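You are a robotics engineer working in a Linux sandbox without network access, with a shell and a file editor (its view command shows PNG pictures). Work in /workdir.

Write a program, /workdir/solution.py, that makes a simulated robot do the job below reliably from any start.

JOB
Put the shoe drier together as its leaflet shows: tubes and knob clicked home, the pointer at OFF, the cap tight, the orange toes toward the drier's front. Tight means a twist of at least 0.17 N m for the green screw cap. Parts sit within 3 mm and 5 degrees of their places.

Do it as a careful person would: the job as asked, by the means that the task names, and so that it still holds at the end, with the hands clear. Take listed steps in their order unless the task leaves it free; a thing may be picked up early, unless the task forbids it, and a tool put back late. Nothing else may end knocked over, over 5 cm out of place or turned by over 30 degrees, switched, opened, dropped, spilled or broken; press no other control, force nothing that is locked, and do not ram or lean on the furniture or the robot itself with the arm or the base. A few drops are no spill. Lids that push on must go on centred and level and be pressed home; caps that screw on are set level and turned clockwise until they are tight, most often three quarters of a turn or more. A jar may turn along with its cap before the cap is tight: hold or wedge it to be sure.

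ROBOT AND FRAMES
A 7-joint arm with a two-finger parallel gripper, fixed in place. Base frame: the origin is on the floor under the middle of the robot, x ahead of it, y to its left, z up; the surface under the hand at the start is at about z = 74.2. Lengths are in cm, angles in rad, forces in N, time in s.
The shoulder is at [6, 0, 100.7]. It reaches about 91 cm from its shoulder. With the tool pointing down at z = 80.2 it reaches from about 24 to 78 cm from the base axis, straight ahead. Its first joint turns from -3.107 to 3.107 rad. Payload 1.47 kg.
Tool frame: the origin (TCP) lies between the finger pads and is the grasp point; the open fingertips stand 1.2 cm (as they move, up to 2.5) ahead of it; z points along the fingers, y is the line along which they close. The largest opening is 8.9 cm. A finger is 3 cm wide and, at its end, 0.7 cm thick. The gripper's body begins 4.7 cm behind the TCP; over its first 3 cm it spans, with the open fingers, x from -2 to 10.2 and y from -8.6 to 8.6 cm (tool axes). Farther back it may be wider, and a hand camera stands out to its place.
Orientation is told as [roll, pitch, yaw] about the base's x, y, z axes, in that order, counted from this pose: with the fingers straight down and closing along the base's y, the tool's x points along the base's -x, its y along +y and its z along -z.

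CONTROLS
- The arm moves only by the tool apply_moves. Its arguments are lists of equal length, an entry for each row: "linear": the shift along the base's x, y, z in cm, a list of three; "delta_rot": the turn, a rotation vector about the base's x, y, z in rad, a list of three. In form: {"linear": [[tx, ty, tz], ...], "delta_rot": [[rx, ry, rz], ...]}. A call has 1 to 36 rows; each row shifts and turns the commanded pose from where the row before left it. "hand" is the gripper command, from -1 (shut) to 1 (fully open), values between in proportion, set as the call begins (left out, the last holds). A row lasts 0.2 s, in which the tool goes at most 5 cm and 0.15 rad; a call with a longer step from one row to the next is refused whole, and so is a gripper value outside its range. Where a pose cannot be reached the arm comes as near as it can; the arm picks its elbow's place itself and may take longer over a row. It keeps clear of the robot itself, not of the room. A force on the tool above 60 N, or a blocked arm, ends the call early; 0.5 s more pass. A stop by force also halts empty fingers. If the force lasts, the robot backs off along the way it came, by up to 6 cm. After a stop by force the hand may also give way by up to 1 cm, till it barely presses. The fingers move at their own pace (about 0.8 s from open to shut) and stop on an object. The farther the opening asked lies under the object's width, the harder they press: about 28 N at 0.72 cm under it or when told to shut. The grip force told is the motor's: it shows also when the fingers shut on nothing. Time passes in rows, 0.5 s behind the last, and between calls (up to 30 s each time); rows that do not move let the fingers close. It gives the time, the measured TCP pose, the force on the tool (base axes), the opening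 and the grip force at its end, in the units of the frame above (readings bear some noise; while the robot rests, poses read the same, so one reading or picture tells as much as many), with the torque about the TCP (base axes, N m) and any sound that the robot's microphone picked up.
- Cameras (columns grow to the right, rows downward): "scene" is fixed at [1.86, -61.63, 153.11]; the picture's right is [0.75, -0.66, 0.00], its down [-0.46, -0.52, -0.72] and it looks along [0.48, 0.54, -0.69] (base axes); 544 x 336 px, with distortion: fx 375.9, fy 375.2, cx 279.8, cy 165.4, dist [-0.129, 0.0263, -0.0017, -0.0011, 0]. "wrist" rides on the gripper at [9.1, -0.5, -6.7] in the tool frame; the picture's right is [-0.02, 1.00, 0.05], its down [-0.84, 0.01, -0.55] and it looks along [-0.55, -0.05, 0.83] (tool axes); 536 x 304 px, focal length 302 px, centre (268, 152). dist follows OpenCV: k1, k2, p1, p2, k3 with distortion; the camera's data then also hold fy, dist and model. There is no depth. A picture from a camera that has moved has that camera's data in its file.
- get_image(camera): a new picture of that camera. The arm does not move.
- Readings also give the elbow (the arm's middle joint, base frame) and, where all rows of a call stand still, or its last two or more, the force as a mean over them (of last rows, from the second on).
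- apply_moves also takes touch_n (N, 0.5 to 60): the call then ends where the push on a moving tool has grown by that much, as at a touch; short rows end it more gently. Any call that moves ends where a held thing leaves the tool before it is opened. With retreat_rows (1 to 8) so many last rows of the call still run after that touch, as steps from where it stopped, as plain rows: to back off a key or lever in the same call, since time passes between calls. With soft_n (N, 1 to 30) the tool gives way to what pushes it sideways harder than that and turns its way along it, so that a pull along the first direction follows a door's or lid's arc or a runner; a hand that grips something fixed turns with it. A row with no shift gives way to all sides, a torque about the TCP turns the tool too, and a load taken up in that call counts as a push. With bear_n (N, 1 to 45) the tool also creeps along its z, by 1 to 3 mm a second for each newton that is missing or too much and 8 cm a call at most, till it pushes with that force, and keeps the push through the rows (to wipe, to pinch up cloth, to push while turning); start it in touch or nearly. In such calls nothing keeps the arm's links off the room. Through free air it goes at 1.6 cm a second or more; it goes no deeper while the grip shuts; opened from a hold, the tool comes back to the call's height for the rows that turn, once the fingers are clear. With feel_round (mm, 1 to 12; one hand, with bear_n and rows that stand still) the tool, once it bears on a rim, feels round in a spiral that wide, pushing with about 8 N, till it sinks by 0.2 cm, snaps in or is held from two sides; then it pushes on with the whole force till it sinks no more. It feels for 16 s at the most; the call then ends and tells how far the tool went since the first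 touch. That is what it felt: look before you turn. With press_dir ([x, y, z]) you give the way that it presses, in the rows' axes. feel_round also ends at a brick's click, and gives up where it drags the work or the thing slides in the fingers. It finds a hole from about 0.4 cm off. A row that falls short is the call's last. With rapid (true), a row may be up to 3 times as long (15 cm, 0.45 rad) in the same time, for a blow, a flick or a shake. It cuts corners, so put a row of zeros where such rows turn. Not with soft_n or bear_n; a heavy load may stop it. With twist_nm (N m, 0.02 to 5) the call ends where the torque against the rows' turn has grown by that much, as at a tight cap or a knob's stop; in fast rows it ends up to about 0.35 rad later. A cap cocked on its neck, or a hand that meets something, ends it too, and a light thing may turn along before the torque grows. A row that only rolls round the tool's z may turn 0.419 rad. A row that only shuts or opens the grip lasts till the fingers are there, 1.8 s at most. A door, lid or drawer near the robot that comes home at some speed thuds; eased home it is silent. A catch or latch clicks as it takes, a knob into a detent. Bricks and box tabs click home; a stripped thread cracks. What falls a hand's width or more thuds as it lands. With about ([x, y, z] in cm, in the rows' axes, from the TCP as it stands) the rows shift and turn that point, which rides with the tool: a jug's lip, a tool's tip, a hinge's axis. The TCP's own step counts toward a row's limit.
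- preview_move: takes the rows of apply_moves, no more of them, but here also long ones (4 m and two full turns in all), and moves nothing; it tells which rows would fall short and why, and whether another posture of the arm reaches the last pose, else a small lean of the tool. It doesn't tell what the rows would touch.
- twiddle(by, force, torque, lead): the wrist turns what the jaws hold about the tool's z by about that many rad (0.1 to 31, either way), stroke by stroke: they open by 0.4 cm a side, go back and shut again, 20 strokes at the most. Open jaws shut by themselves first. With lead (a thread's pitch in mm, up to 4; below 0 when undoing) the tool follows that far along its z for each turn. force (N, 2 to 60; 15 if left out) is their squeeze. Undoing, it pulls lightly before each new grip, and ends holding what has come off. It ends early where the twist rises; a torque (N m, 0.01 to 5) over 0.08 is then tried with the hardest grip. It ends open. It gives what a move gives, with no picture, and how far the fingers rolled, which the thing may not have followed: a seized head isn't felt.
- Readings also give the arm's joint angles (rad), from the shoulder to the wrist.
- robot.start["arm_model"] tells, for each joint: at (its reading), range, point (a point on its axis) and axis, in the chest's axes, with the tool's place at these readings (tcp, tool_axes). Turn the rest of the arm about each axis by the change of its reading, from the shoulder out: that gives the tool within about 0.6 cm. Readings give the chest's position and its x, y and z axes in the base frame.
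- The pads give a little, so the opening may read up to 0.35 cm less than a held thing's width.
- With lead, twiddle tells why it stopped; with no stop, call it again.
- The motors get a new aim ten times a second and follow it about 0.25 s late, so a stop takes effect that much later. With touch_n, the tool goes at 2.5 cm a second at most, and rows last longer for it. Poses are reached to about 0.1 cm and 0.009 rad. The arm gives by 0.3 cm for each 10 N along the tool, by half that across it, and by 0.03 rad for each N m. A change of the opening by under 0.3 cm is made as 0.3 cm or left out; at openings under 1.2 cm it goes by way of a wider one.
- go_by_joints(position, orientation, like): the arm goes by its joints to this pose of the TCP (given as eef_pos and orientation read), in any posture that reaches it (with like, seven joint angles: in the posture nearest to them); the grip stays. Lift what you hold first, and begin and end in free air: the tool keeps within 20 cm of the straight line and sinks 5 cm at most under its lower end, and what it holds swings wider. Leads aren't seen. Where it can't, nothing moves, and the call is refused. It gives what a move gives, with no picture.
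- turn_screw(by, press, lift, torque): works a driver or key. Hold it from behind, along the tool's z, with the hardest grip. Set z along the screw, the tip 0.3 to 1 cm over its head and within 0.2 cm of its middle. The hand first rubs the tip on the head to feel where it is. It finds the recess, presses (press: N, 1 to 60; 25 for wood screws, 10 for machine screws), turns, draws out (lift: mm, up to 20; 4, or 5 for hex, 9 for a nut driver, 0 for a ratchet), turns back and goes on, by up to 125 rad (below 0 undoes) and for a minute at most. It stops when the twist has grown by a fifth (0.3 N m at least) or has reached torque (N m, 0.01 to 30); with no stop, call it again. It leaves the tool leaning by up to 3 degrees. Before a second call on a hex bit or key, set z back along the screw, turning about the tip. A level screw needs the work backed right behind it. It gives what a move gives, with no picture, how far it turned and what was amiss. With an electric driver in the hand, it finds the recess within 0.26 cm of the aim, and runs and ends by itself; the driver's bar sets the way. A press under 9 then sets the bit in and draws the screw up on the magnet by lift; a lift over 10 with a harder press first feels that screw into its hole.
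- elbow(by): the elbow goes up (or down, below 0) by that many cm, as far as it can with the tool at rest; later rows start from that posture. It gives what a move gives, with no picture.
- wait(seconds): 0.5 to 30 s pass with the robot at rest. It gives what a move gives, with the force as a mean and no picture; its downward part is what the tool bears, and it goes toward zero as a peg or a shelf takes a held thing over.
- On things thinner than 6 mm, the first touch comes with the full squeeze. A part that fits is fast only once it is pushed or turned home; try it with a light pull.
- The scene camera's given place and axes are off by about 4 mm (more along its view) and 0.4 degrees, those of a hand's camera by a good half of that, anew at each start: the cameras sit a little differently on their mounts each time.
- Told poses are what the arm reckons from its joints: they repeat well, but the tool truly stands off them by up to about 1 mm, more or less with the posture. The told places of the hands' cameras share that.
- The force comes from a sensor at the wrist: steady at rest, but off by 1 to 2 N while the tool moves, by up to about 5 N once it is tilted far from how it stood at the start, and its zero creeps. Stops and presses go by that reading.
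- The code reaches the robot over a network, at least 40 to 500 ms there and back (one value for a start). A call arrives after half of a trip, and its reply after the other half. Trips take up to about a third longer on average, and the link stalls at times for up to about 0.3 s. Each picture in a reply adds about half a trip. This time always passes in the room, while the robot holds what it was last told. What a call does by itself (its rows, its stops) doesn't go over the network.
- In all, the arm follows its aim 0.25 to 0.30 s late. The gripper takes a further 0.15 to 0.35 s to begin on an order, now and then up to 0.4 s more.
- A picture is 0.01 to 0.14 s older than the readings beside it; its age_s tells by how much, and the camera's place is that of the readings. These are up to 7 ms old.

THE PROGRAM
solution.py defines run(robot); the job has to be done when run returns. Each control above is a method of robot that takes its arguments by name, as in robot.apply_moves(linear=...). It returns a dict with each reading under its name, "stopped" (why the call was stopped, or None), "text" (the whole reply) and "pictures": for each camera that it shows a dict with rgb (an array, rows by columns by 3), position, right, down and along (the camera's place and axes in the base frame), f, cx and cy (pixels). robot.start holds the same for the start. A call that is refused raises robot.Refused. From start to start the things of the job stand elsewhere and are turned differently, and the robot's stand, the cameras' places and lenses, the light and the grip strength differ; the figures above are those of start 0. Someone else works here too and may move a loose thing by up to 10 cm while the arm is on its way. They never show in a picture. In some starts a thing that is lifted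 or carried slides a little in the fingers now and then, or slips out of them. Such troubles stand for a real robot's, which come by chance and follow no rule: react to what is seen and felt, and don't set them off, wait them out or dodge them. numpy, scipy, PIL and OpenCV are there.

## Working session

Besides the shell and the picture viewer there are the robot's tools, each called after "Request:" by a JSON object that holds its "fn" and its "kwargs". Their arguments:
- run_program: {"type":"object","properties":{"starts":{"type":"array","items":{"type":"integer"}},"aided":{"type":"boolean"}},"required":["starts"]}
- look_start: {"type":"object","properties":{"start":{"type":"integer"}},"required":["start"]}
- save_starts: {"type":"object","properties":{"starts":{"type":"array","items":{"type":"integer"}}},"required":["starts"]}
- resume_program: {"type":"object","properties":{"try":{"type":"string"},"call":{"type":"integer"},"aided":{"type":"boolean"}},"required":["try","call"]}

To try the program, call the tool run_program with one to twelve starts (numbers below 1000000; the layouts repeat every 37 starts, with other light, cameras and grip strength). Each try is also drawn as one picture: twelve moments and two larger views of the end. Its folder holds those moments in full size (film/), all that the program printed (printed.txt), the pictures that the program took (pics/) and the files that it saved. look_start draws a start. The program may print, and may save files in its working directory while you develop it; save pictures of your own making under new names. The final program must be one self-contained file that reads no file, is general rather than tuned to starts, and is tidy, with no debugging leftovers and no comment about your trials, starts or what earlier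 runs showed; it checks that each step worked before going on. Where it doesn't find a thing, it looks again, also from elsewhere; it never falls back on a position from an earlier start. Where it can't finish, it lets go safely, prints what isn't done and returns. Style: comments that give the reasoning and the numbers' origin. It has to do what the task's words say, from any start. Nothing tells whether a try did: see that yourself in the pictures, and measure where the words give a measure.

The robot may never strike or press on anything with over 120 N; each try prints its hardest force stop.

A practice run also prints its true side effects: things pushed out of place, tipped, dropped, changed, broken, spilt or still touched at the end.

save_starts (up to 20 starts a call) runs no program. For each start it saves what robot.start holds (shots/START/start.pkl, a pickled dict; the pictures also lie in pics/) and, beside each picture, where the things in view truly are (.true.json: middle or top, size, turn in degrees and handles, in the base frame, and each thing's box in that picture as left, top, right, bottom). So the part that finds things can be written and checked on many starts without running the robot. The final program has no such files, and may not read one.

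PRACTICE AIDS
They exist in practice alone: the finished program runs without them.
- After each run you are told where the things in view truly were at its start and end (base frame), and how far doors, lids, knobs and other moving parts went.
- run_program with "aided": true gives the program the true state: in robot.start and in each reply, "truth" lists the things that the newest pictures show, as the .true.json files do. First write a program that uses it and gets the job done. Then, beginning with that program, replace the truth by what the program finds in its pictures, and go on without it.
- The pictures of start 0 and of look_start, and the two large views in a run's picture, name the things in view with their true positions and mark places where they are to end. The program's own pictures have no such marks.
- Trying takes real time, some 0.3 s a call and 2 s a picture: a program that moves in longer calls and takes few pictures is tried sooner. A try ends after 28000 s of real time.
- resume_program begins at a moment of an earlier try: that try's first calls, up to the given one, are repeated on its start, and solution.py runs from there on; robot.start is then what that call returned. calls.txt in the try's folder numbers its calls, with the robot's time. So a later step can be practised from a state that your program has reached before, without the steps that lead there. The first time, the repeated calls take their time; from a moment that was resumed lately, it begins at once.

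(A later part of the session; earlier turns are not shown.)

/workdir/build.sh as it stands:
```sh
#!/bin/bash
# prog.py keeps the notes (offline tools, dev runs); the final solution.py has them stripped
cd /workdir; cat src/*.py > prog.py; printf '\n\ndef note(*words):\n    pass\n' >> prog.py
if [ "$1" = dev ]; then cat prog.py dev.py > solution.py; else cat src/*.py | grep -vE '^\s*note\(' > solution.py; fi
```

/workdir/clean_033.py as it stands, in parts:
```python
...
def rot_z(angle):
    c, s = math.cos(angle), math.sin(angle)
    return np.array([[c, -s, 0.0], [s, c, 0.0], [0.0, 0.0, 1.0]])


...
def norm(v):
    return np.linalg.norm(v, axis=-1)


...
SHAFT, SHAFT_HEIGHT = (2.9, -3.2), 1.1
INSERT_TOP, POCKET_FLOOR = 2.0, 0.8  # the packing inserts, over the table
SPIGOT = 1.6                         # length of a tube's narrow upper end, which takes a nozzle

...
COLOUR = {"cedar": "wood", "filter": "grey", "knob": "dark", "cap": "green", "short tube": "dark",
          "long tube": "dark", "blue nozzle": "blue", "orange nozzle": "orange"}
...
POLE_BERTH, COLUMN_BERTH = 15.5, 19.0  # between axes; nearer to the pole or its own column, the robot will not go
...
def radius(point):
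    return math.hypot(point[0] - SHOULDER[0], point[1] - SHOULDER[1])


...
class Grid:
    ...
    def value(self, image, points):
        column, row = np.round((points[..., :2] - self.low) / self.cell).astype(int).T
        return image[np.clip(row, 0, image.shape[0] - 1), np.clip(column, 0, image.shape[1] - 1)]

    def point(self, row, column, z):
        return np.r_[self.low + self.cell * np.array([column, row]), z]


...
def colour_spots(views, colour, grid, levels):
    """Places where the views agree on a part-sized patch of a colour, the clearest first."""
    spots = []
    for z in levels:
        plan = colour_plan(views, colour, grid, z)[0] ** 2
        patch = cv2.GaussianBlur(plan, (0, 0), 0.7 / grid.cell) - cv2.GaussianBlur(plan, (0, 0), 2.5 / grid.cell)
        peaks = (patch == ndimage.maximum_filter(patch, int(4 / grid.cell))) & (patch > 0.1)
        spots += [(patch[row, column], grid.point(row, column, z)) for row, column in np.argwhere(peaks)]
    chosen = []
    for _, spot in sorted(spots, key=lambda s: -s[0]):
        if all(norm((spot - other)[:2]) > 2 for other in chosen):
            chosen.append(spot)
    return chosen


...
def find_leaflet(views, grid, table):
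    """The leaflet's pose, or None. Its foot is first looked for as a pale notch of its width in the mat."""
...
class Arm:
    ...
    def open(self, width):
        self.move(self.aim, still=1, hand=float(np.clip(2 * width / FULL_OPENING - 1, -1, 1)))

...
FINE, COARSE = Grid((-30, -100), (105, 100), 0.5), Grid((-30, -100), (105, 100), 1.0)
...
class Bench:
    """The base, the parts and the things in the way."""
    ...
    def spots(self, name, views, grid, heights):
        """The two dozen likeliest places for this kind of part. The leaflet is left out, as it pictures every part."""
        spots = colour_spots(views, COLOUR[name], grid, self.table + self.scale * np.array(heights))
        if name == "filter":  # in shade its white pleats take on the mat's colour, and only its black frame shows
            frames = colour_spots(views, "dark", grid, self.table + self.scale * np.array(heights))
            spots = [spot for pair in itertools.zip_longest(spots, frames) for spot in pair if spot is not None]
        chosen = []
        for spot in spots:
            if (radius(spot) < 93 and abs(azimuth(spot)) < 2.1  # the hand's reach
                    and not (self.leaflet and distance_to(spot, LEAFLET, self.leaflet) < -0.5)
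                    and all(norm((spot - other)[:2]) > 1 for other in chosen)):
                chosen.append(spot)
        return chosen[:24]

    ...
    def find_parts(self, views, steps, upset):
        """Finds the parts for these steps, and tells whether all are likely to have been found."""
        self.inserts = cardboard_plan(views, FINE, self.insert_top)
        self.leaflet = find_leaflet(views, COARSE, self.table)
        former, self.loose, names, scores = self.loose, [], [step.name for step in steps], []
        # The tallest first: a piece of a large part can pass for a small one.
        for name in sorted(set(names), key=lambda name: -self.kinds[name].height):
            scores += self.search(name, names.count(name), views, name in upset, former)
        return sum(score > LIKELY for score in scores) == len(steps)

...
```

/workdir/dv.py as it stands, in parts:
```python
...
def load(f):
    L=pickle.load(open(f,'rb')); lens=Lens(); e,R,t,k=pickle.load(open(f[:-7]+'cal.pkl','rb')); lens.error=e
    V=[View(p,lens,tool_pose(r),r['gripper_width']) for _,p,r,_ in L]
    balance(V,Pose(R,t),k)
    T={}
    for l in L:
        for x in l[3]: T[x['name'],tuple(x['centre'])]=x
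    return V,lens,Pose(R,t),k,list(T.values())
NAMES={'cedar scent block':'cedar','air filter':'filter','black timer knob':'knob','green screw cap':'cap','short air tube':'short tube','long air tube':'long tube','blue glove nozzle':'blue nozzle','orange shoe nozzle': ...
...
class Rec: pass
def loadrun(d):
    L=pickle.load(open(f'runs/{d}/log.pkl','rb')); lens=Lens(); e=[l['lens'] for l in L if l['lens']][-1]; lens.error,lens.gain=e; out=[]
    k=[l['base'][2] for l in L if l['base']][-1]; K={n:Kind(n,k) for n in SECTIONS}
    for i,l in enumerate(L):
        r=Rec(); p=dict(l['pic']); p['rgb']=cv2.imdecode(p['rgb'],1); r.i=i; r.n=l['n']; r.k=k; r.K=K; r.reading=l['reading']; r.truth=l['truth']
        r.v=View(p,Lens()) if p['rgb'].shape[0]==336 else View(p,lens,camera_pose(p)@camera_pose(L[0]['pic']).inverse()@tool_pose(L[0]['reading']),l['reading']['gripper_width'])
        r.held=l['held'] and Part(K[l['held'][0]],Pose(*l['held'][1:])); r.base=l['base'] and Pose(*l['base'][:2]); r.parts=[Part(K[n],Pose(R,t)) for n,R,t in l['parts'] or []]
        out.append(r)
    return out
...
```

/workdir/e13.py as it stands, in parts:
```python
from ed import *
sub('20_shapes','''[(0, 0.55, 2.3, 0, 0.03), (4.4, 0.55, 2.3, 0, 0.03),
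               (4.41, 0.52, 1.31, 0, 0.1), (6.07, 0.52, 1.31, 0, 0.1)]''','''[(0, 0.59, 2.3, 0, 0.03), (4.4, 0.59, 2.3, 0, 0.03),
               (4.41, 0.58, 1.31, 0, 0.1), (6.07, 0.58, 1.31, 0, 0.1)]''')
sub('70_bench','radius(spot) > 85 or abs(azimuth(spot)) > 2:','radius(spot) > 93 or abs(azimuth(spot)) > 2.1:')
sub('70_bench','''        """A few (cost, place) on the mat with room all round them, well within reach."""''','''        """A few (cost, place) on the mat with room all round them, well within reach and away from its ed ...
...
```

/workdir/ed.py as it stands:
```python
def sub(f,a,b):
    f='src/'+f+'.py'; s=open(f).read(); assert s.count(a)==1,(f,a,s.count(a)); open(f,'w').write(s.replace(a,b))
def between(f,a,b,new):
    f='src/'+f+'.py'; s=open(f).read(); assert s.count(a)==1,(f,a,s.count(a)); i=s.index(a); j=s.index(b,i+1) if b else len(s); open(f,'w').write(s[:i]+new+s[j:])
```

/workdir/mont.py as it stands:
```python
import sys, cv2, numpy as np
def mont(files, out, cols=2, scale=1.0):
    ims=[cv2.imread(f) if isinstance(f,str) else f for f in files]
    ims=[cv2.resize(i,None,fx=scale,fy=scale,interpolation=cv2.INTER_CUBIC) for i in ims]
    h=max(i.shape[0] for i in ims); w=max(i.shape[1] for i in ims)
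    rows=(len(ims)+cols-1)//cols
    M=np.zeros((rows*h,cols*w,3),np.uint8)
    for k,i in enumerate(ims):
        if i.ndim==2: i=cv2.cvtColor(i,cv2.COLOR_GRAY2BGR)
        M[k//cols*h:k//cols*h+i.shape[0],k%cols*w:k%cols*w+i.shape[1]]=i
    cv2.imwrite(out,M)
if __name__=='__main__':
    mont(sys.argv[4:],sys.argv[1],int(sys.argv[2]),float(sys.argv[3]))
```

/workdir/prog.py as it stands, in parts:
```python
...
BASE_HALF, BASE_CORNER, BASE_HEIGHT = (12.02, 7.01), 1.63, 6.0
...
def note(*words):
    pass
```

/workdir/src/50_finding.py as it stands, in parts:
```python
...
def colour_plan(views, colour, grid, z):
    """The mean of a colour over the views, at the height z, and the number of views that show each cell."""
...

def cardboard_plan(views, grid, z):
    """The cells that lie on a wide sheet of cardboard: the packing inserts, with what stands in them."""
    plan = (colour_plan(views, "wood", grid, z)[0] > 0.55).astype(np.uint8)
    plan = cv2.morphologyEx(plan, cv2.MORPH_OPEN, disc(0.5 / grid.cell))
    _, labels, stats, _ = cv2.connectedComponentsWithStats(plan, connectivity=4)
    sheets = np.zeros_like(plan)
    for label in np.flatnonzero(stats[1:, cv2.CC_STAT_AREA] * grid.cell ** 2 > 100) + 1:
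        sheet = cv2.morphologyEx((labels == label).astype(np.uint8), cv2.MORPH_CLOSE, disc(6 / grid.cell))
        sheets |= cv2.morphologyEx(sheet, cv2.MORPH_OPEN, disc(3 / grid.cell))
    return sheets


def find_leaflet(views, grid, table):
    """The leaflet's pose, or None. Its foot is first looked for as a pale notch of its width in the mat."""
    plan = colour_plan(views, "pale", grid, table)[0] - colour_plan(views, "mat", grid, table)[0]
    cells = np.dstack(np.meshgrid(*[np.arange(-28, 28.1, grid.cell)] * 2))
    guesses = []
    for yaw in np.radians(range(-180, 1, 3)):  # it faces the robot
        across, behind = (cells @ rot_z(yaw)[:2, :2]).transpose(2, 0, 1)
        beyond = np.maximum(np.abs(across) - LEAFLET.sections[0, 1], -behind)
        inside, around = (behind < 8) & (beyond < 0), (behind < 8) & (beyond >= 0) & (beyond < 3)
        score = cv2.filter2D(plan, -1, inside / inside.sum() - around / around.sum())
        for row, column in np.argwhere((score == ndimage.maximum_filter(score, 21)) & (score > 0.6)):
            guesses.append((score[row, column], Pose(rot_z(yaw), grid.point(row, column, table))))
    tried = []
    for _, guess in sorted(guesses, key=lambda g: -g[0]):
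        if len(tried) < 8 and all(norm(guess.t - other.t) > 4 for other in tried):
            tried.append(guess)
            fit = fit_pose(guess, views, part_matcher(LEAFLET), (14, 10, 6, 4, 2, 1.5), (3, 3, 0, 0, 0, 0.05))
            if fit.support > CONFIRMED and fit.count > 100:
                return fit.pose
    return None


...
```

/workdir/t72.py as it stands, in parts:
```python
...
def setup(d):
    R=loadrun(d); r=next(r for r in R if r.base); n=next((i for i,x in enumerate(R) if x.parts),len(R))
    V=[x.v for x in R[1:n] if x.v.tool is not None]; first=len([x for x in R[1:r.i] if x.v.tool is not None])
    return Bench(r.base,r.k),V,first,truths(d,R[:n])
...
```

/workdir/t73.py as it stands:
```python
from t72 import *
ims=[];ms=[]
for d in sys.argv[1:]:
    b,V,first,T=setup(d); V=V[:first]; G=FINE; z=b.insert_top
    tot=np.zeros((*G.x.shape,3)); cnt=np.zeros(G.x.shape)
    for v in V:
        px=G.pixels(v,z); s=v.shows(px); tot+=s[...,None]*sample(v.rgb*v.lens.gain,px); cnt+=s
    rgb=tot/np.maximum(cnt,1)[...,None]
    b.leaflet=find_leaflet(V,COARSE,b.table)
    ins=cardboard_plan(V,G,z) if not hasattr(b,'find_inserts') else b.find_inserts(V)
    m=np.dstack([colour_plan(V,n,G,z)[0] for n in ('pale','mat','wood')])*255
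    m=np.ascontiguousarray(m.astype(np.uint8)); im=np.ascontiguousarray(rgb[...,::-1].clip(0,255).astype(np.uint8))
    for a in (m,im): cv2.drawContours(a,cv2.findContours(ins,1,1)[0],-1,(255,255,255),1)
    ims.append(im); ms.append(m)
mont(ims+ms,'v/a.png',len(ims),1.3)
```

View /workdir/v/a.png

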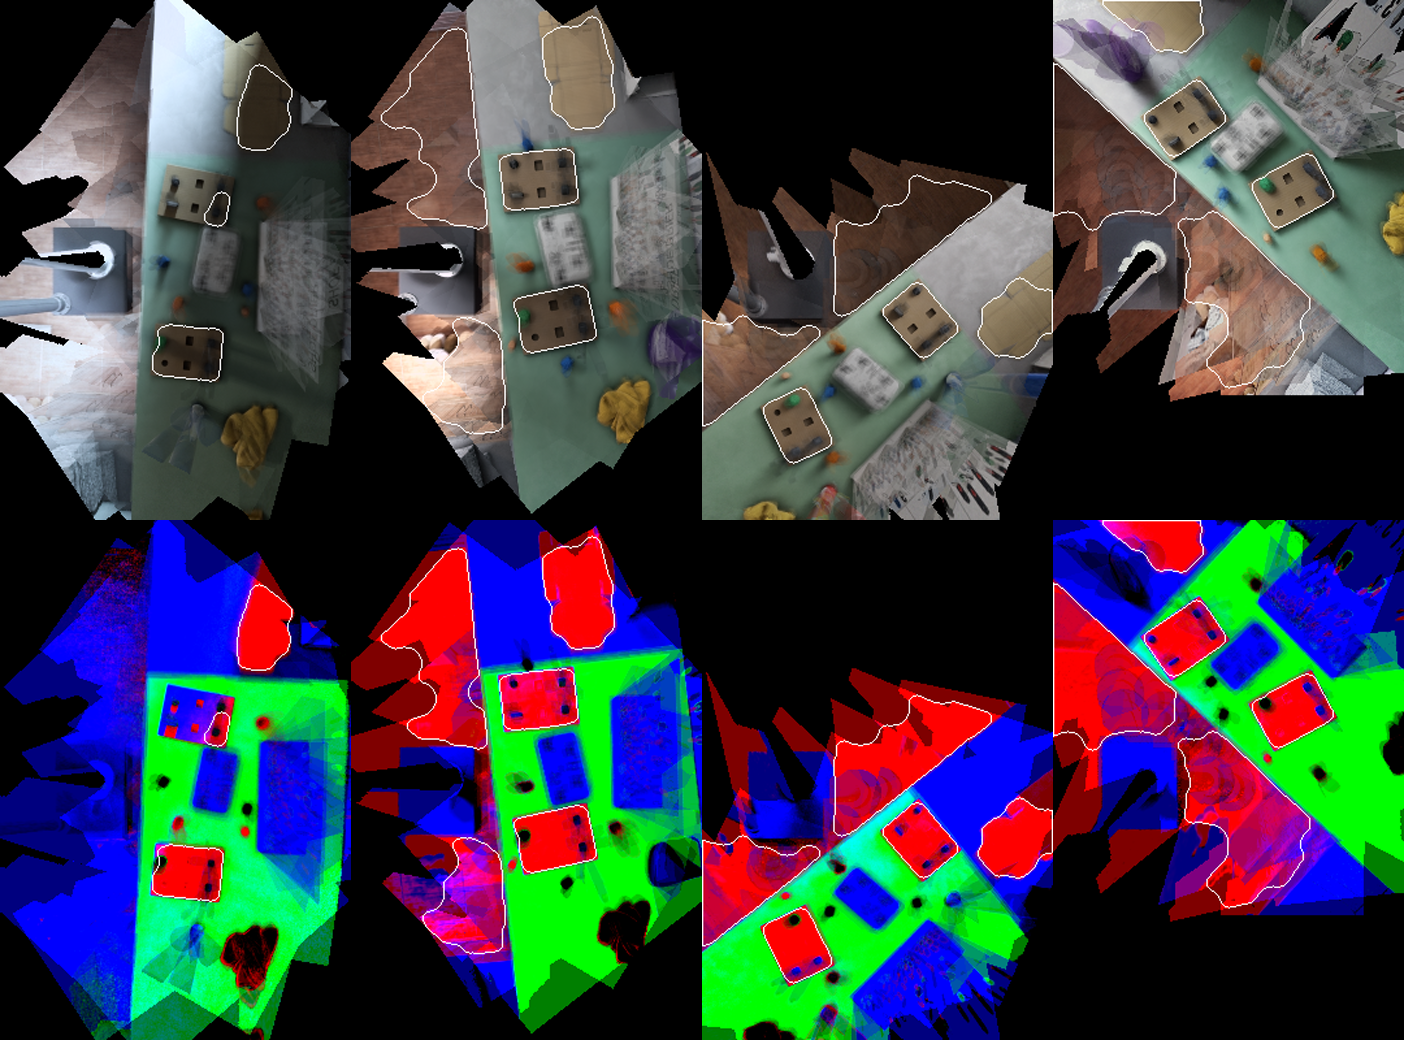

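```bash
cd /workdir && cat ed.py && grep -n "cardboard_plan\|\.inserts" src/*.py && cat > e.py <<'EOF'
from ed import *
sub('20_shapes', '''INSERT_TOP, POCKET_FLOOR = 2.0, 0.8  # the packing inserts, over the table
''', '''INSERT_HALF = (10.5, 14.0)           # the packing inserts
INSERT_TOP, POCKET_FLOOR = 2.0, 0.8  # over the table
''')
s = open('src/50_finding.py').read()
a, b = s.index('def cardboard_plan'), s.index('def find_leaflet')
s = s[:a] + '''def find_inserts(views, grid, z, scale):
    """The cells that lie on the packing inserts.

    They are looked for as gaps of their size in the mat. Their colour alone would not do: where daylight falls
    on cardboard in a lamplit room, it looks grey.
    """
    mat, wood, pale = (colour_plan(views, colour, grid, z)[0] for colour in ("mat", "wood", "pale"))
    plan = np.maximum(wood, 0.6 * pale) * (1 - mat) - mat
    cells = np.dstack(np.meshgrid(*[np.arange(-22, 22.1, grid.cell)] * 2))

    def beyond(points, yaw):
        return (np.abs(points @ rot_z(yaw)[:2, :2]) - scale * np.array(INSERT_HALF)).max(-1)

    yaws, scores = np.radians(range(0, 180, 2)), []
    for yaw in yaws:
        inside, around = beyond(cells, yaw) < 0, np.abs(beyond(cells, yaw) - 0.75) <= 0.75
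        scores.append(cv2.filter2D(plan, -1, inside / inside.sum() - around / around.sum()))
    score, best = np.max(scores, axis=0), np.argmax(scores, axis=0)
    sheets = np.zeros(plan.shape, np.uint8)
    for row, column in np.argwhere((score == ndimage.maximum_filter(score, int(40 / grid.cell))) & (score > 0.9)):
        note("insert", score[row, column], grid.point(row, column, z), np.degrees(yaws[best[row, column]]))
        sheets |= beyond(np.dstack([grid.x, grid.y]) - grid.point(row, column, z)[:2], yaws[best[row, column]]) < 0.25
    return sheets


''' + s[b:]
open('src/50_finding.py', 'w').write(s)
sub('70_bench', 'cardboard_plan(views, FINE, self.insert_top)', 'find_inserts(views, FINE, self.insert_top, self.scale)')
EOF
python3 e.py && ./build.sh && cat > t74.py <<'EOF'
# inserts: scores of the peaks, pose against the truth, cover against the old colour method
from t72 import *
import clean_033 as old
def one(d):
    b,V,first,T=setup(d); N=[]; prog.note=lambda *w: N.append(w); V=V[:first]
    m=find_inserts(V,FINE,b.insert_top,b.scale); N.sort(key=lambda w:-w[1]); o=old.cardboard_plan(V,FINE,b.insert_top)
    n,lab=cv2.connectedComponents(o); keep=np.isin(lab,[FINE.value(lab,w[2]) for w in N[:2]])&(o>0)
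    err=[min((round(float(norm((w[2]-x['centre'])[:2])),1),round(float((w[3]-x['yaw']+90)%180-90))) for w in N) for x in T if x['name']=='packing insert']
    return d,[round(float(w[1]),2) for w in N],err,(keep&(m>0)).sum()/max(1,keep.sum()),keep.sum()*.25/(2*21*28*b.scale**2)
if __name__=='__main__':
    D=[d[5:] for p in sys.argv[1:] for d in sorted(glob.glob('runs/%s*'%p))]
    with Pool(2) as p: O=p.map(one,D,1)
    S=np.array([(o[1]+[0,0,0])[:3] for o in O]); print(len(O),'scores',np.percentile(S,[0,5,50,95,100],axis=0).T)
    E=np.abs([e for o in O for e in o[2]]); print('err',np.percentile(E,[50,90,100],axis=0).T)
    for o in O:
        if len(o[1])<2 or o[1][1]<1.3 or o[3]<.96 or o[4]<.85: print(o)
EOF
timeout 570 python3 t74.py 043 034 032 031 028 022 019 018
```

```text
def sub(f,a,b):
    f='src/'+f+'.py'; s=open(f).read(); assert s.count(a)==1,(f,a,s.count(a)); open(f,'w').write(s.replace(a,b))
def between(f,a,b,new):
    f='src/'+f+'.py'; s=open(f).read(); assert s.count(a)==1,(f,a,s.count(a)); i=s.index(a); j=s.index(b,i+1) if b else len(s); open(f,'w').write(s[:i]+new+s[j:])
src/50_finding.py:179:def cardboard_plan(views, grid, z):
src/70_bench.py:32:        self.inserts = self.mat = np.zeros(FINE.x.shape, np.uint8)
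src/70_bench.py:51:        return self.insert_top if FINE.value(self.inserts, point) else self.table
src/70_bench.py:157:        self.inserts = cardboard_plan(views, FINE, self.insert_top)
src/70_bench.py:181:        cells = self.inserts[::3, ::3] > 0
88 scores [[1.38  1.42  1.535 1.62  1.64 ]
 [1.14  1.204 1.445 1.56  1.61 ]
 [0.    0.    0.    0.99  1.01 ]]
err [[0.3 0.4 0.5]
 [0.  1.  1. ]]
('034_start188', [1.42, 1.18], [], np.float64(0.9996121776226489), np.float64(0.9623488165953982))
('034_start192', [1.52, 1.35], [(0.4, 0)], np.float64(0.9960880195599022), np.float64(0.47871462967078876))
('032_start169', [1.44, 1.26, 0.97], [], np.float64(0.9995731967562953), np.float64(0.9832313083620142))
('032_start171', [1.55, 1.22, 0.99], [], np.float64(0.9916757940854326), np.float64(0.9922909011738368))
('032_start174', [1.51, 1.14], [], np.float64(0.9835249042145594), np.float64(0.9874433285349931))
('032_start176', [1.48, 1.21], [], np.float64(0.9994157740993184), np.float64(0.940522438224538))
('032_start178', [1.52, 1.22, 0.95], [], np.float64(0.9942207667116163), np.float64(0.9756040175782879))
('032_start179', [1.5, 1.28, 0.96], [], np.float64(0.9939525882922109), np.float64(0.9829747586236813))
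('031_start164', [1.54, 1.29], [], np.float64(0.9980548531414122), np.float64(0.9839307081415043))
('031_start167', [1.51, 1.23, 0.99], [], np.float64(0.9956026901189861), np.float64(0.9645004247516423))
('028_start149', [1.38, 1.25], [], np.float64(0.9963320463320463), np.float64(0.9763306299102454))
('028_start151', [1.48, 1.25], [], np.float64(1.0), np.float64(0.9562165630236464))
('022_start137', [1.55, 1.16], [], np.float64(0.981870781099325), np.float64(0.9822988287618682))
('022_start139', [1.46, 1.28], [], np.float64(0.9978711050899942), np.float64(0.9469236895264984))
('022_start141', [1.42, 1.16, 0.97], [], np.float64(0.9959599846094652), np.float64(0.979547921372393))
('019_start132', [1.41, 1.29, 0.98], [], np.float64(0.9932260795935648), np.float64(0.9901581908159313))
('019_start134', [1.54, 1.2, 0.99], [], np.float64(0.994059405940594), np.float64(0.9896138579327213))
('018_start114', [1.4, 1.24], [], np.float64(0.9949276723652076), np.float64(0.994432991585232))
```

```bash
cd /workdir && cat > e.py <<'EOF'
from ed import *
sub('50_finding', 'def find_inserts(views, grid, z, scale):', 'def find_inserts(views, grid, z, base, scale):')
sub('50_finding', '''    plan = np.maximum(wood, 0.6 * pale) * (1 - mat) - mat
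    cells = np.dstack(np.meshgrid(*[np.arange(-22, 22.1, grid.cell)] * 2))

    def beyond(points, yaw):
        return (np.abs(points @ rot_z(yaw)[:2, :2]) - scale * np.array(INSERT_HALF)).max(-1)

''', '''    places, cells = np.dstack([grid.x, grid.y]), np.dstack(np.meshgrid(*[np.arange(-22, 22.1, grid.cell)] * 2))

    def beyond(points, yaw, half=INSERT_HALF):
        return (np.abs(points @ rot_z(yaw)[:2, :2]) - scale * np.array(half)).max(-1)

    plan = np.maximum(wood, 0.7 * pale) * (1 - mat) - mat
    plan[beyond(places - base.t[:2], base.yaw, BASE_HALF) < 0.5] = -1
''')
sub('50_finding', '''    for row, column in np.argwhere((score == ndimage.maximum_filter(score, int(40 / grid.cell))) & (score > 0.9)):
''', '''    # A plain sheet with mat on all sides would score 2, and a grey one in the mat's corner about half that.
    for row, column in np.argwhere((score == ndimage.maximum_filter(score, int(40 / grid.cell))) & (score > 0.85)):
''')
sub('50_finding', 'beyond(np.dstack([grid.x, grid.y]) - grid.point', 'beyond(places - grid.point')
sub('70_bench', 'self.insert_top, self.scale)', 'self.insert_top, self.base, self.scale)')
EOF
python3 e.py && ./build.sh && sed -i 's/b.insert_top,b.scale/b.insert_top,b.base,b.scale/; s/keep.sum()\*.25\/(2\*21\*28\*b.scale\*\*2)$/keep.sum()*.25\/(2*21*28*b.scale**2),[(b.base.t[:2].round().tolist(),w[2][:2].tolist()) for w in N[2:]]/; s/or o\[4\]<.85: print(o)/or o[4]<.85 or o[5]: print(o[0],o[1],round(o[3],2),o[5])/' t74.py && timeout 570 python3 t74.py 043 034 032 031 028 022 019 018
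```

```text
88 scores [[1.38  1.41  1.53  1.626 1.63 ]
 [1.12  1.18  1.44  1.56  1.62 ]
 [0.    0.    0.    0.    0.93 ]]
err [[0.3 0.4 0.5]
 [0.  1.  1. ]]
043_start1143 [1.62, 1.51, 0.86] 0.99 [([52.0, -10.0], [74.5, 54.0])]
034_start188 [1.41, 1.15] 1.0 []
034_start192 [1.52, 1.44] 1.0 []
032_start169 [1.44, 1.24] 1.0 []
032_start171 [1.55, 1.21] 0.99 []
032_start174 [1.52, 1.12] 0.97 []
032_start176 [1.47, 1.18] 1.0 []
032_start177 [1.61, 1.54, 0.93] 1.0 [([37.0, 45.0], [-27.5, 48.0])]
032_start178 [1.52, 1.2] 0.99 []
032_start179 [1.5, 1.26] 0.99 []
031_start158 [1.52, 1.31, 0.9] 1.0 [([40.0, 46.0], [-27.5, 53.0])]
031_start162 [1.49, 1.28] 1.0 []
031_start164 [1.54, 1.26] 1.0 []
031_start167 [1.5, 1.2] 1.0 []
028_start149 [1.38, 1.23] 1.0 []
028_start151 [1.47, 1.24] 1.0 []
022_start137 [1.56, 1.15] 0.98 []
022_start139 [1.45, 1.26] 1.0 []
022_start141 [1.41, 1.14] 0.99 []
019_start130 [1.51, 1.29] 0.99 []
019_start132 [1.41, 1.27] 0.99 []
019_start134 [1.53, 1.18] 0.98 []
018_start114 [1.4, 1.21] 0.99 []
```

```bash
cd /workdir && grep -n "def find_inserts" -A28 src/50_finding.py | head -32; sed -i 's/ins=cardboard_plan.*/ins=find_inserts(V,G,z,b.base,b.scale)/' t73.py && timeout 400 python3 t73.py 034_start188 032_start174 022_start137 032_start176
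```

```text
179:def find_inserts(views, grid, z, base, scale):
180-    """The cells that lie on the packing inserts.
181-
182-    They are looked for as gaps of their size in the mat. Their colour alone would not do: where daylight falls
183-    on cardboard in a lamplit room, it looks grey.
184-    """
185-    mat, wood, pale = (colour_plan(views, colour, grid, z)[0] for colour in ("mat", "wood", "pale"))
186-    places, cells = np.dstack([grid.x, grid.y]), np.dstack(np.meshgrid(*[np.arange(-22, 22.1, grid.cell)] * 2))
187-
188-    def beyond(points, yaw, half=INSERT_HALF):
189-        return (np.abs(points @ rot_z(yaw)[:2, :2]) - scale * np.array(half)).max(-1)
190-
191-    plan = np.maximum(wood, 0.7 * pale) * (1 - mat) - mat
192-    plan[beyond(places - base.t[:2], base.yaw, BASE_HALF) < 0.5] = -1
193-    yaws, scores = np.radians(range(0, 180, 2)), []
194-    for yaw in yaws:
195-        inside, around = beyond(cells, yaw) < 0, np.abs(beyond(cells, yaw) - 0.75) <= 0.75
196-        scores.append(cv2.filter2D(plan, -1, inside / inside.sum() - around / around.sum()))
197-    score, best = np.max(scores, axis=0), np.argmax(scores, axis=0)
198-    sheets = np.zeros(plan.shape, np.uint8)
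199-    # A plain sheet with mat on all sides would score 2, and a grey one in the mat's corner about half that.
200-    for row, column in np.argwhere((score == ndimage.maximum_filter(score, int(40 / grid.cell))) & (score > 0.85)):
201-        note("insert", score[row, column], grid.point(row, column, z), np.degrees(yaws[best[row, column]]))
202-        sheets |= beyond(places - grid.point(row, column, z)[:2], yaws[best[row, column]]) < 0.25
203-    return sheets
204-
205-
206-def find_leaflet(views, grid, table):
207-    """The leaflet's pose, or None. Its foot is first looked for as a pale notch of its width in the mat."""
```

View /workdir/v/a.png

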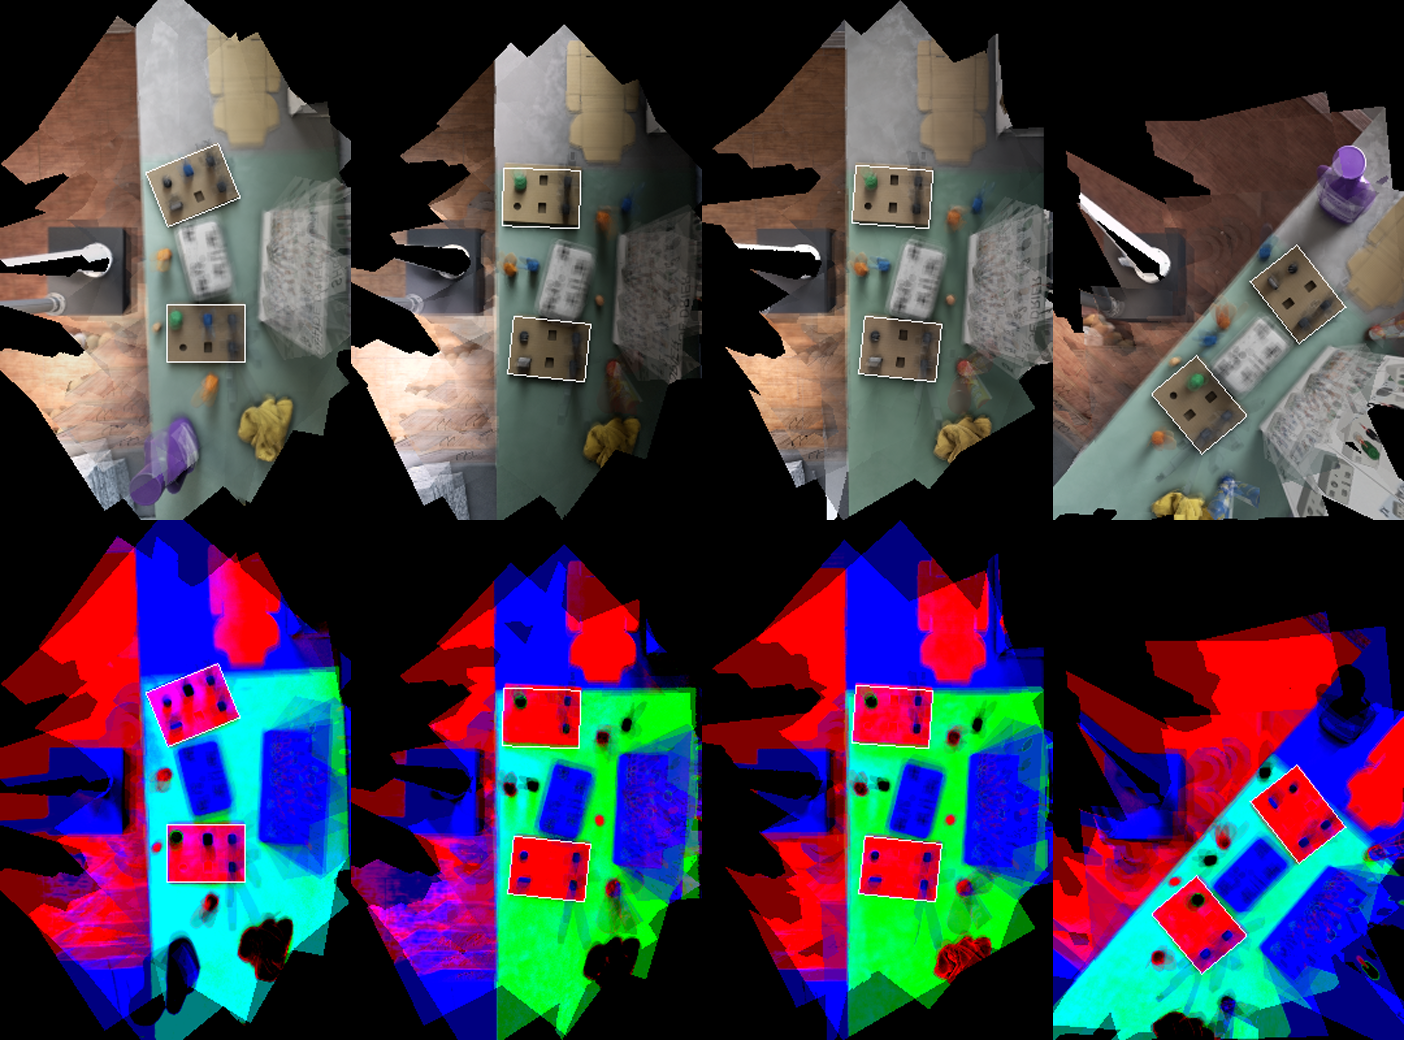

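```bash
cd /workdir && cat > e.py <<'EOF'
from ed import *
between('50_finding', '    # A plain sheet with mat', '        note("insert"', '''    # A plain sheet with mat on all sides would score 2, and a grey one in the mat's corner 0.8. The kit has two.
    peaks = np.argwhere((score == ndimage.maximum_filter(score, int(40 / grid.cell))) & (score > 0.6))
    for row, column in sorted(peaks, key=lambda peak: -score[tuple(peak)])[:2]:
''')
between('70_bench', '        spots = colour_spots(views, COLOUR[name]', '        chosen = []', '''        levels = self.table + self.scale * np.array(heights)
        cues = [(COLOUR[name], levels)]
        if name == "filter":  # in shade its white pleats take on the mat's colour, and only its black frame shows
            cues.append(("dark", levels))
        if COLOUR[name] == "dark":  # in strong light, dark plastic is light grey
            cues.append(("grey", levels))
        if "tube" in name:  # its mouth is black in any light
            cues.append(("dark", [self.table + self.kinds[name].height]))
        ranks = itertools.zip_longest(*(colour_spots(views, colour, grid, at) for colour, at in cues))
''')
sub('70_bench', '''        for spot in spots:
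            if (radius(spot) < 93 and''', '''        for spot in (spot for rank in ranks for spot in rank if spot is not None):
            if (COLUMN_BERTH < radius(spot) < 93 and''')
EOF
python3 e.py && ./build.sh && cat > t75.py <<'EOF'
# rank of the true places among the spots (true = what the run found or the truth), old and new
from t72 import *
import clean_033 as old
def one(d):
    R=loadrun(d); b,V,first,T=setup(d); V=V[:first]; b.leaflet=find_leaflet(V,COARSE,b.table)
    P=[(NAMES[x['name']],np.array(x['centre'])) for x in T if x['name'] in NAMES] or [(k.name,p.t) for k,p in next(r for r in R if r.parts).parts]
    out={}
    for n in ('long tube','short tube','knob','filter','cedar','cap'):
        S=[f(b,n,V,FINE,[2.8,5.6]) for f in (old.Bench.spots,Bench.spots)]
        out[n]=[max([next((i for i,s in enumerate(s) if norm((s-p)[:2])<2),99) for m,p in P if m==n],default=0) for s in S]
    return d,out
if __name__=='__main__':
    D=[d[5:] for p in sys.argv[1:] for d in sorted(glob.glob('runs/%s*'%p))]
    with Pool(2) as p: O=p.map(one,D,1)
    for n in O[0][1]: print(n,np.percentile([o[1][n] for o in O],[50,90,97,100],axis=0).T.tolist(),[(o[0],o[1][n]) for o in O if max(o[1][n])>11])
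EOF
timeout 570 python3 t75.py 043 034 032 031 028 022 019 018
```

```text
(no output)
```

```bash
cd /workdir; pgrep -af "t7[0-9].py"; grep -n "def spots" -A20 src/70_bench.py; export OMP_NUM_THREADS=1 OPENBLAS_NUM_THREADS=1; time python3 t75.py 043 034 032
```

```text
118:    def spots(self, name, views, grid, heights):
119-        """The two dozen likeliest places for this kind of part. The leaflet is left out, as it pictures every part."""
120-        levels = self.table + self.scale * np.array(heights)
121-        cues = [(COLOUR[name], levels)]
122-        if name == "filter":  # in shade its white pleats take on the mat's colour, and only its black frame shows
123-            cues.append(("dark", levels))
124-        if COLOUR[name] == "dark":  # in strong light, dark plastic is light grey
125-            cues.append(("grey", levels))
126-        if "tube" in name:  # its mouth is black in any light
127-            cues.append(("dark", [self.table + self.kinds[name].height]))
128-        ranks = itertools.zip_longest(*(colour_spots(views, colour, grid, at) for colour, at in cues))
129-        chosen = []
130-        for spot in (spot for rank in ranks for spot in rank if spot is not None):
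131-            if (COLUMN_BERTH < radius(spot) < 93 and abs(azimuth(spot)) < 2.1  # the hand's reach
132-                    and not (self.leaflet and distance_to(spot, LEAFLET, self.leaflet) < -0.5)
133-                    and all(norm((spot - other)[:2]) > 1 for other in chosen)):
134-                chosen.append(spot)
135-        return chosen[:24]
136-
137-    def search(self, name, count, views, upset, former, grid=FINE):
138-        """Adds up to `count` parts of a kind to the loose ones, and gives their scores.
Still running in the background as job /tmp/bash_jobs.1000/001626d7add1 (pid 19619).
```

```bash
cd /workdir; J=/tmp/bash_jobs.1000/001626d7add1; cat $J/rc 2>/dev/null; tail -n +23 $J/stdout; tail -5 $J/stderr; ps -eo pid,stat,pcpu,rss,time,cmd | grep "t75" | grep -v grep | cut -c1-120; free -m; uptime
```

```text
               total        used        free      shared  buff/cache   available
Mem:            3983        2984        1054          13         136         999
Swap:              0           0           0
 06:49:47 up 1 day,  4:09,  0 users,  load average: 0.10, 0.14, 0.45
```

```bash
cd /workdir && kill -- -$(cat /tmp/bash_jobs.1000/001626d7add1/pid); sleep 1; python3 - <<'EOF'
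s=open('dv.py').read()
s=s.replace("def loadrun(d):","def loadrun(d,most=None):").replace("for i,l in enumerate(L):\n        r=Rec()","for i,l in enumerate(L[:most]):\n        r=Rec()")
open('dv.py','w').write(s)
EOF
sed -i 's/loadrun(d)/loadrun(d,42)/' t72.py t75.py t65.py; export OMP_NUM_THREADS=1 OPENBLAS_NUM_THREADS=1; time timeout 560 python3 t75.py 043 034 032 031 028 022
```

```text
long tube [[8.0, 10.0, 30.469999999999956, 99.0], [4.0, 5.0, 5.0, 11.0]] [('043_start1013', [22, 11]), ('043_start1081', [16, 4]), ('034_start191', [99, 3]), ('032_start179', [99, 4]), ('031_start160', [14, 5])]
short tube [[5.0, 8.0, 9.0, 99.0], [4.0, 5.0, 7.0, 14.0]] [('034_start191', [99, 14])]
knob [[3.0, 8.0, 9.0, 9.0], [1.0, 1.0, 1.1099999999999994, 3.0]] []
filter [[5.0, 7.0, 9.0, 9.0], [5.0, 7.0, 9.0, 9.0]] []
cedar [[0.0, 0.0, 2.0, 3.0], [0.0, 0.0, 2.0, 2.0]] []
cap [[0.0, 0.0, 0.0, 0.0], [0.0, 0.0, 0.0, 0.0]] []
real	3m36.855s
user	6m47.722s
sys	0m8.263s
```

```bash
cd /workdir && export OMP_NUM_THREADS=1 OPENBLAS_NUM_THREADS=1; (timeout 1500 python3 t72.py 034_start191 034_start192 043 > v/t72.txt 2>&1 &) ; for s in 188 191; do echo $s; grep get_image runs/033_start$s/calls.txt | awk '{printf "%s:%s ", $1, int($2)}' | cut -c1-1100; echo; done
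```

```text
188
1:0 2:0 4:4 6:6 8:7 10:9 12:10 14:12 16:15 18:17 20:19 22:21 24:23 26:25 28:27 30:29 32:30 34:38 36:40 38:43 40:46 43:79 50:89 52:94 57:99 62:108 67:114 74:123 76:127 81:133 94:154 106:172 112:180 114:185 119:191 124:198 125:198 135:212 139:217 146:226 148:231 153:237 158:244 219:363 227:376 229:380 234:386 264:423 266:425 271:431 416:617 418:619 423:626 580:828 590:849 592:850 594:852 596:854 598:855 600:857 602:859 604:861 606:863 608:866 610:867 612:870 614:871 616:873 618:874 620:878 622:881 624:883 626:886 629:908 637:919 639:924 644:929 649:939 659:955 663:961 667:965 672:971 676:982 692:1017 696:1022 699:1026 703:1031 706:1036 714:1049 716:1053 721:1059 726:1068 736:1084 743:1094 745:1098 750:1104 755:1114 765:1127 773:1142 775:1146 780:1150 785:1160 797:1176 805:1190 807:1194 812:1198 817:1207 821:1212 829:1226 831:1231 836:1236 841:1244 846:1252 853:1265 855:1269 860:1275 868:1286 873:1294 880:1306 882:1310 887:1317 892:1325 896:1332 898:1334 900:1337 902:1340 

191
1:0 2:0 5:5 7:7 9:10 11:13 13:15 15:17 17:21 19:23 21:26 23:28 25:31 27:34 29:37 31:39 33:41 35:56 37:59 39:62 41:66 43:100 45:102 47:104 49:106 51:108 53:110 55:113 57:116 59:119 61:121 63:124 65:126 67:129 69:131 72:167 85:196 88:200 91:205 94:209 97:214 104:225 106:230 111:237 116:246 121:254 129:265 131:270 136:277 157:311 172:337 179:348 181:352 186:359 191:367 192:368 201:385 204:390 211:402 213:408 218:415 223:423 278:548 281:552 284:557 287:561 290:592 298:608 301:613 306:620 336:666 338:668 343:677 376:728 378:730 383:737 418:790 428:810 430:813 432:816 434:818 436:820 438:822 440:825 442:828 444:831 446:833 448:836 450:839 452:841 454:844 456:847 458:851 460:854 462:857 464:861 466:895 468:897 470:899 472:901 474:903 476:906 478:909 480:911 482:914 484:916 486:918 488:921 490:924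 492:926 495:962 498:966 501:971 504:975 507:1001 515:1016 517:1021 522:1029 527:1039 537:1059 540:1064 543:1068 546:1073 549:1094 556:1107 558:1112 563:1119 568:1130 578:1146 586:1161 588:1167 593:1173 598:1184 609:1204 611:1206 613:1208 615:1210 617:1212 619:1214 621:1217 623:1220 625:1223 627:122
```

```bash
cd /workdir && cat > t76.py <<'EOF'
from dv import *
ims=[]
for s,ns in ((188,(229,234,271,423)),(191,(301,306,343,383))):
    for n in ns:
        f='runs/033_start%d/pics/%03d_wrist'%(s,n); im=cv2.imread(f+'.png')[30:270,130:400]; p=json.load(open(f+'.json')); print(s,n,p['position'],p['along'])
        ims.append(im)
mont(ims,'v/a.png',4,1.3)
EOF
python3 t76.py; sed -n 234,266p runs/033_start188/calls.txt | awk '{printf "%s ", $2}'; echo; for s in 188 191; do grep -E "^# " runs/034_start$s/trace.txt | grep -A16 "PLAN short" | grep -vE "in seat|top|pressed" | cut -c1-110 | head -30; echo; done
```

```text
386.6 387.5 389.6 390.8 392.0 393.3 394.5 395.6 396.6 398.6 399.8 401.1 402.3 403.5 404.6 405.6 407.7 408.9 410.2 411.4 412.8 413.8 414.9 416.8 418.1 419.3 420.6 421.7 423.0 423.8 423.9 425.7 425.8 
# PLAN short tube True 0.302 0.000 0.000
# refit short tube 0.844 [-0.071 -0.053 -0.   ]
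# grip -0.025
# base 0.967 175 [-0.1    0.033] 0.006
# base 0.921 152 [ 0.028 -0.004] 0.002
# touch 0.016
# held [0.778 0.701] [-0.098  0.003] -0.008
# base 0.917 155 [-0.045  0.003] 0.002
# sink 0.039 [0.052 0.116] 11
# base 0.882 284 [0.067 0.012] -0.003
# PLAN short tube True 0.546 0.000 0.000
# refit short tube 0.884 [-0.043 -0.033 -0.   ]
# grip -0.025
# base 0.977 172 [-0.091 -0.035] -0.002
# base 0.948 147 [-0.009  0.049] 0.000
# touch 0.031
# held [0.988 1.   ] [-0.089  0.044] -0.007
# base 0.982 160 [-0.017 -0.024] -0.001
# sink 0.018 [ 0.072 -0.056] 11
# base 0.899 222 [ 0.03  -0.017] 0.003
# PLAN long tube True 0.097 0.000 0.000
# refit long tube 0.868 [-0.032 -0.052  0.   ]
# grip -0.025
# base 0.983 227 [ 0.085 -0.017] 0.000

# PLAN short tube True 0.119 0.000 0.000
# refit short tube 0.445 [-0.129  0.247 -0.   ]
# grip -0.018
# base 0.971 168 [-0.161 -0.026] 0.010
# base 0.970 131 [ 0.01 -0.  ] 0.000
# touch -0.110
# held [0.759 0.716] [ 0.023 -0.064] 0.004
# base 0.970 162 [-0.02   0.006] -0.000
# sink -2.107 [-0.042  0.047] 11
# sink -1.967 [0.17  0.001] 11
# sink -0.067 [ 0.176 -0.062] 11
# base 0.945 310 [-0.016  0.   ] 0.001
# inspect [np.float64(0.6664378064730925)] 4 (array([56.32 ,  4.519, 75.614]), array([-0., -0.,  1.])) [56.337
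# PLAN short tube True 0.452 0.000 0.000
# refit short tube 0.699 [ 0.062 -0.069  0.   ]
# grip 0.022
# base 0.988 165 [ 0.06  -0.104] -0.000
# base 1.000 140 [0.013 0.026] -0.002
# touch -0.073
# held [0.987 1.   ] [-0.087 -0.01 ] -0.013
# base 1.000 144 [ 0.01  -0.041] 0.001
# sink 0.011 [-0.071 -0.021] 11
# base 0.988 251 [0.016 0.035] -0.000
# PLAN long tube True 0.133 0.000 0.000
# refit long tube 0.783 [ 0.03  -0.072  0.   ]
# grip -0.018
# base 0.984 243 [-0.014  0.01 ] 0.001
[ WARN:0@0.848] global loadsave.cpp:275 findDecoder imread_('runs/033_start188/pics/229_wrist.png'): can't open/read file: check file path/integrity
Traceback (most recent call last):
  File "/workdir/t76.py", line 5, in <module>
    f='runs/033_start%d/pics/%03d_wrist'%(s,n); im=cv2.imread(f+'.png')[30:270,130:400]; p=json.load(open(f+'.json')); print(s,n,p['position'],p['along'])
                                                   ~~~~~~~~~~~~~~~~~~~~^^^^^^^^^^^^^^^^
TypeError: 'NoneType' object is not subscriptable
```

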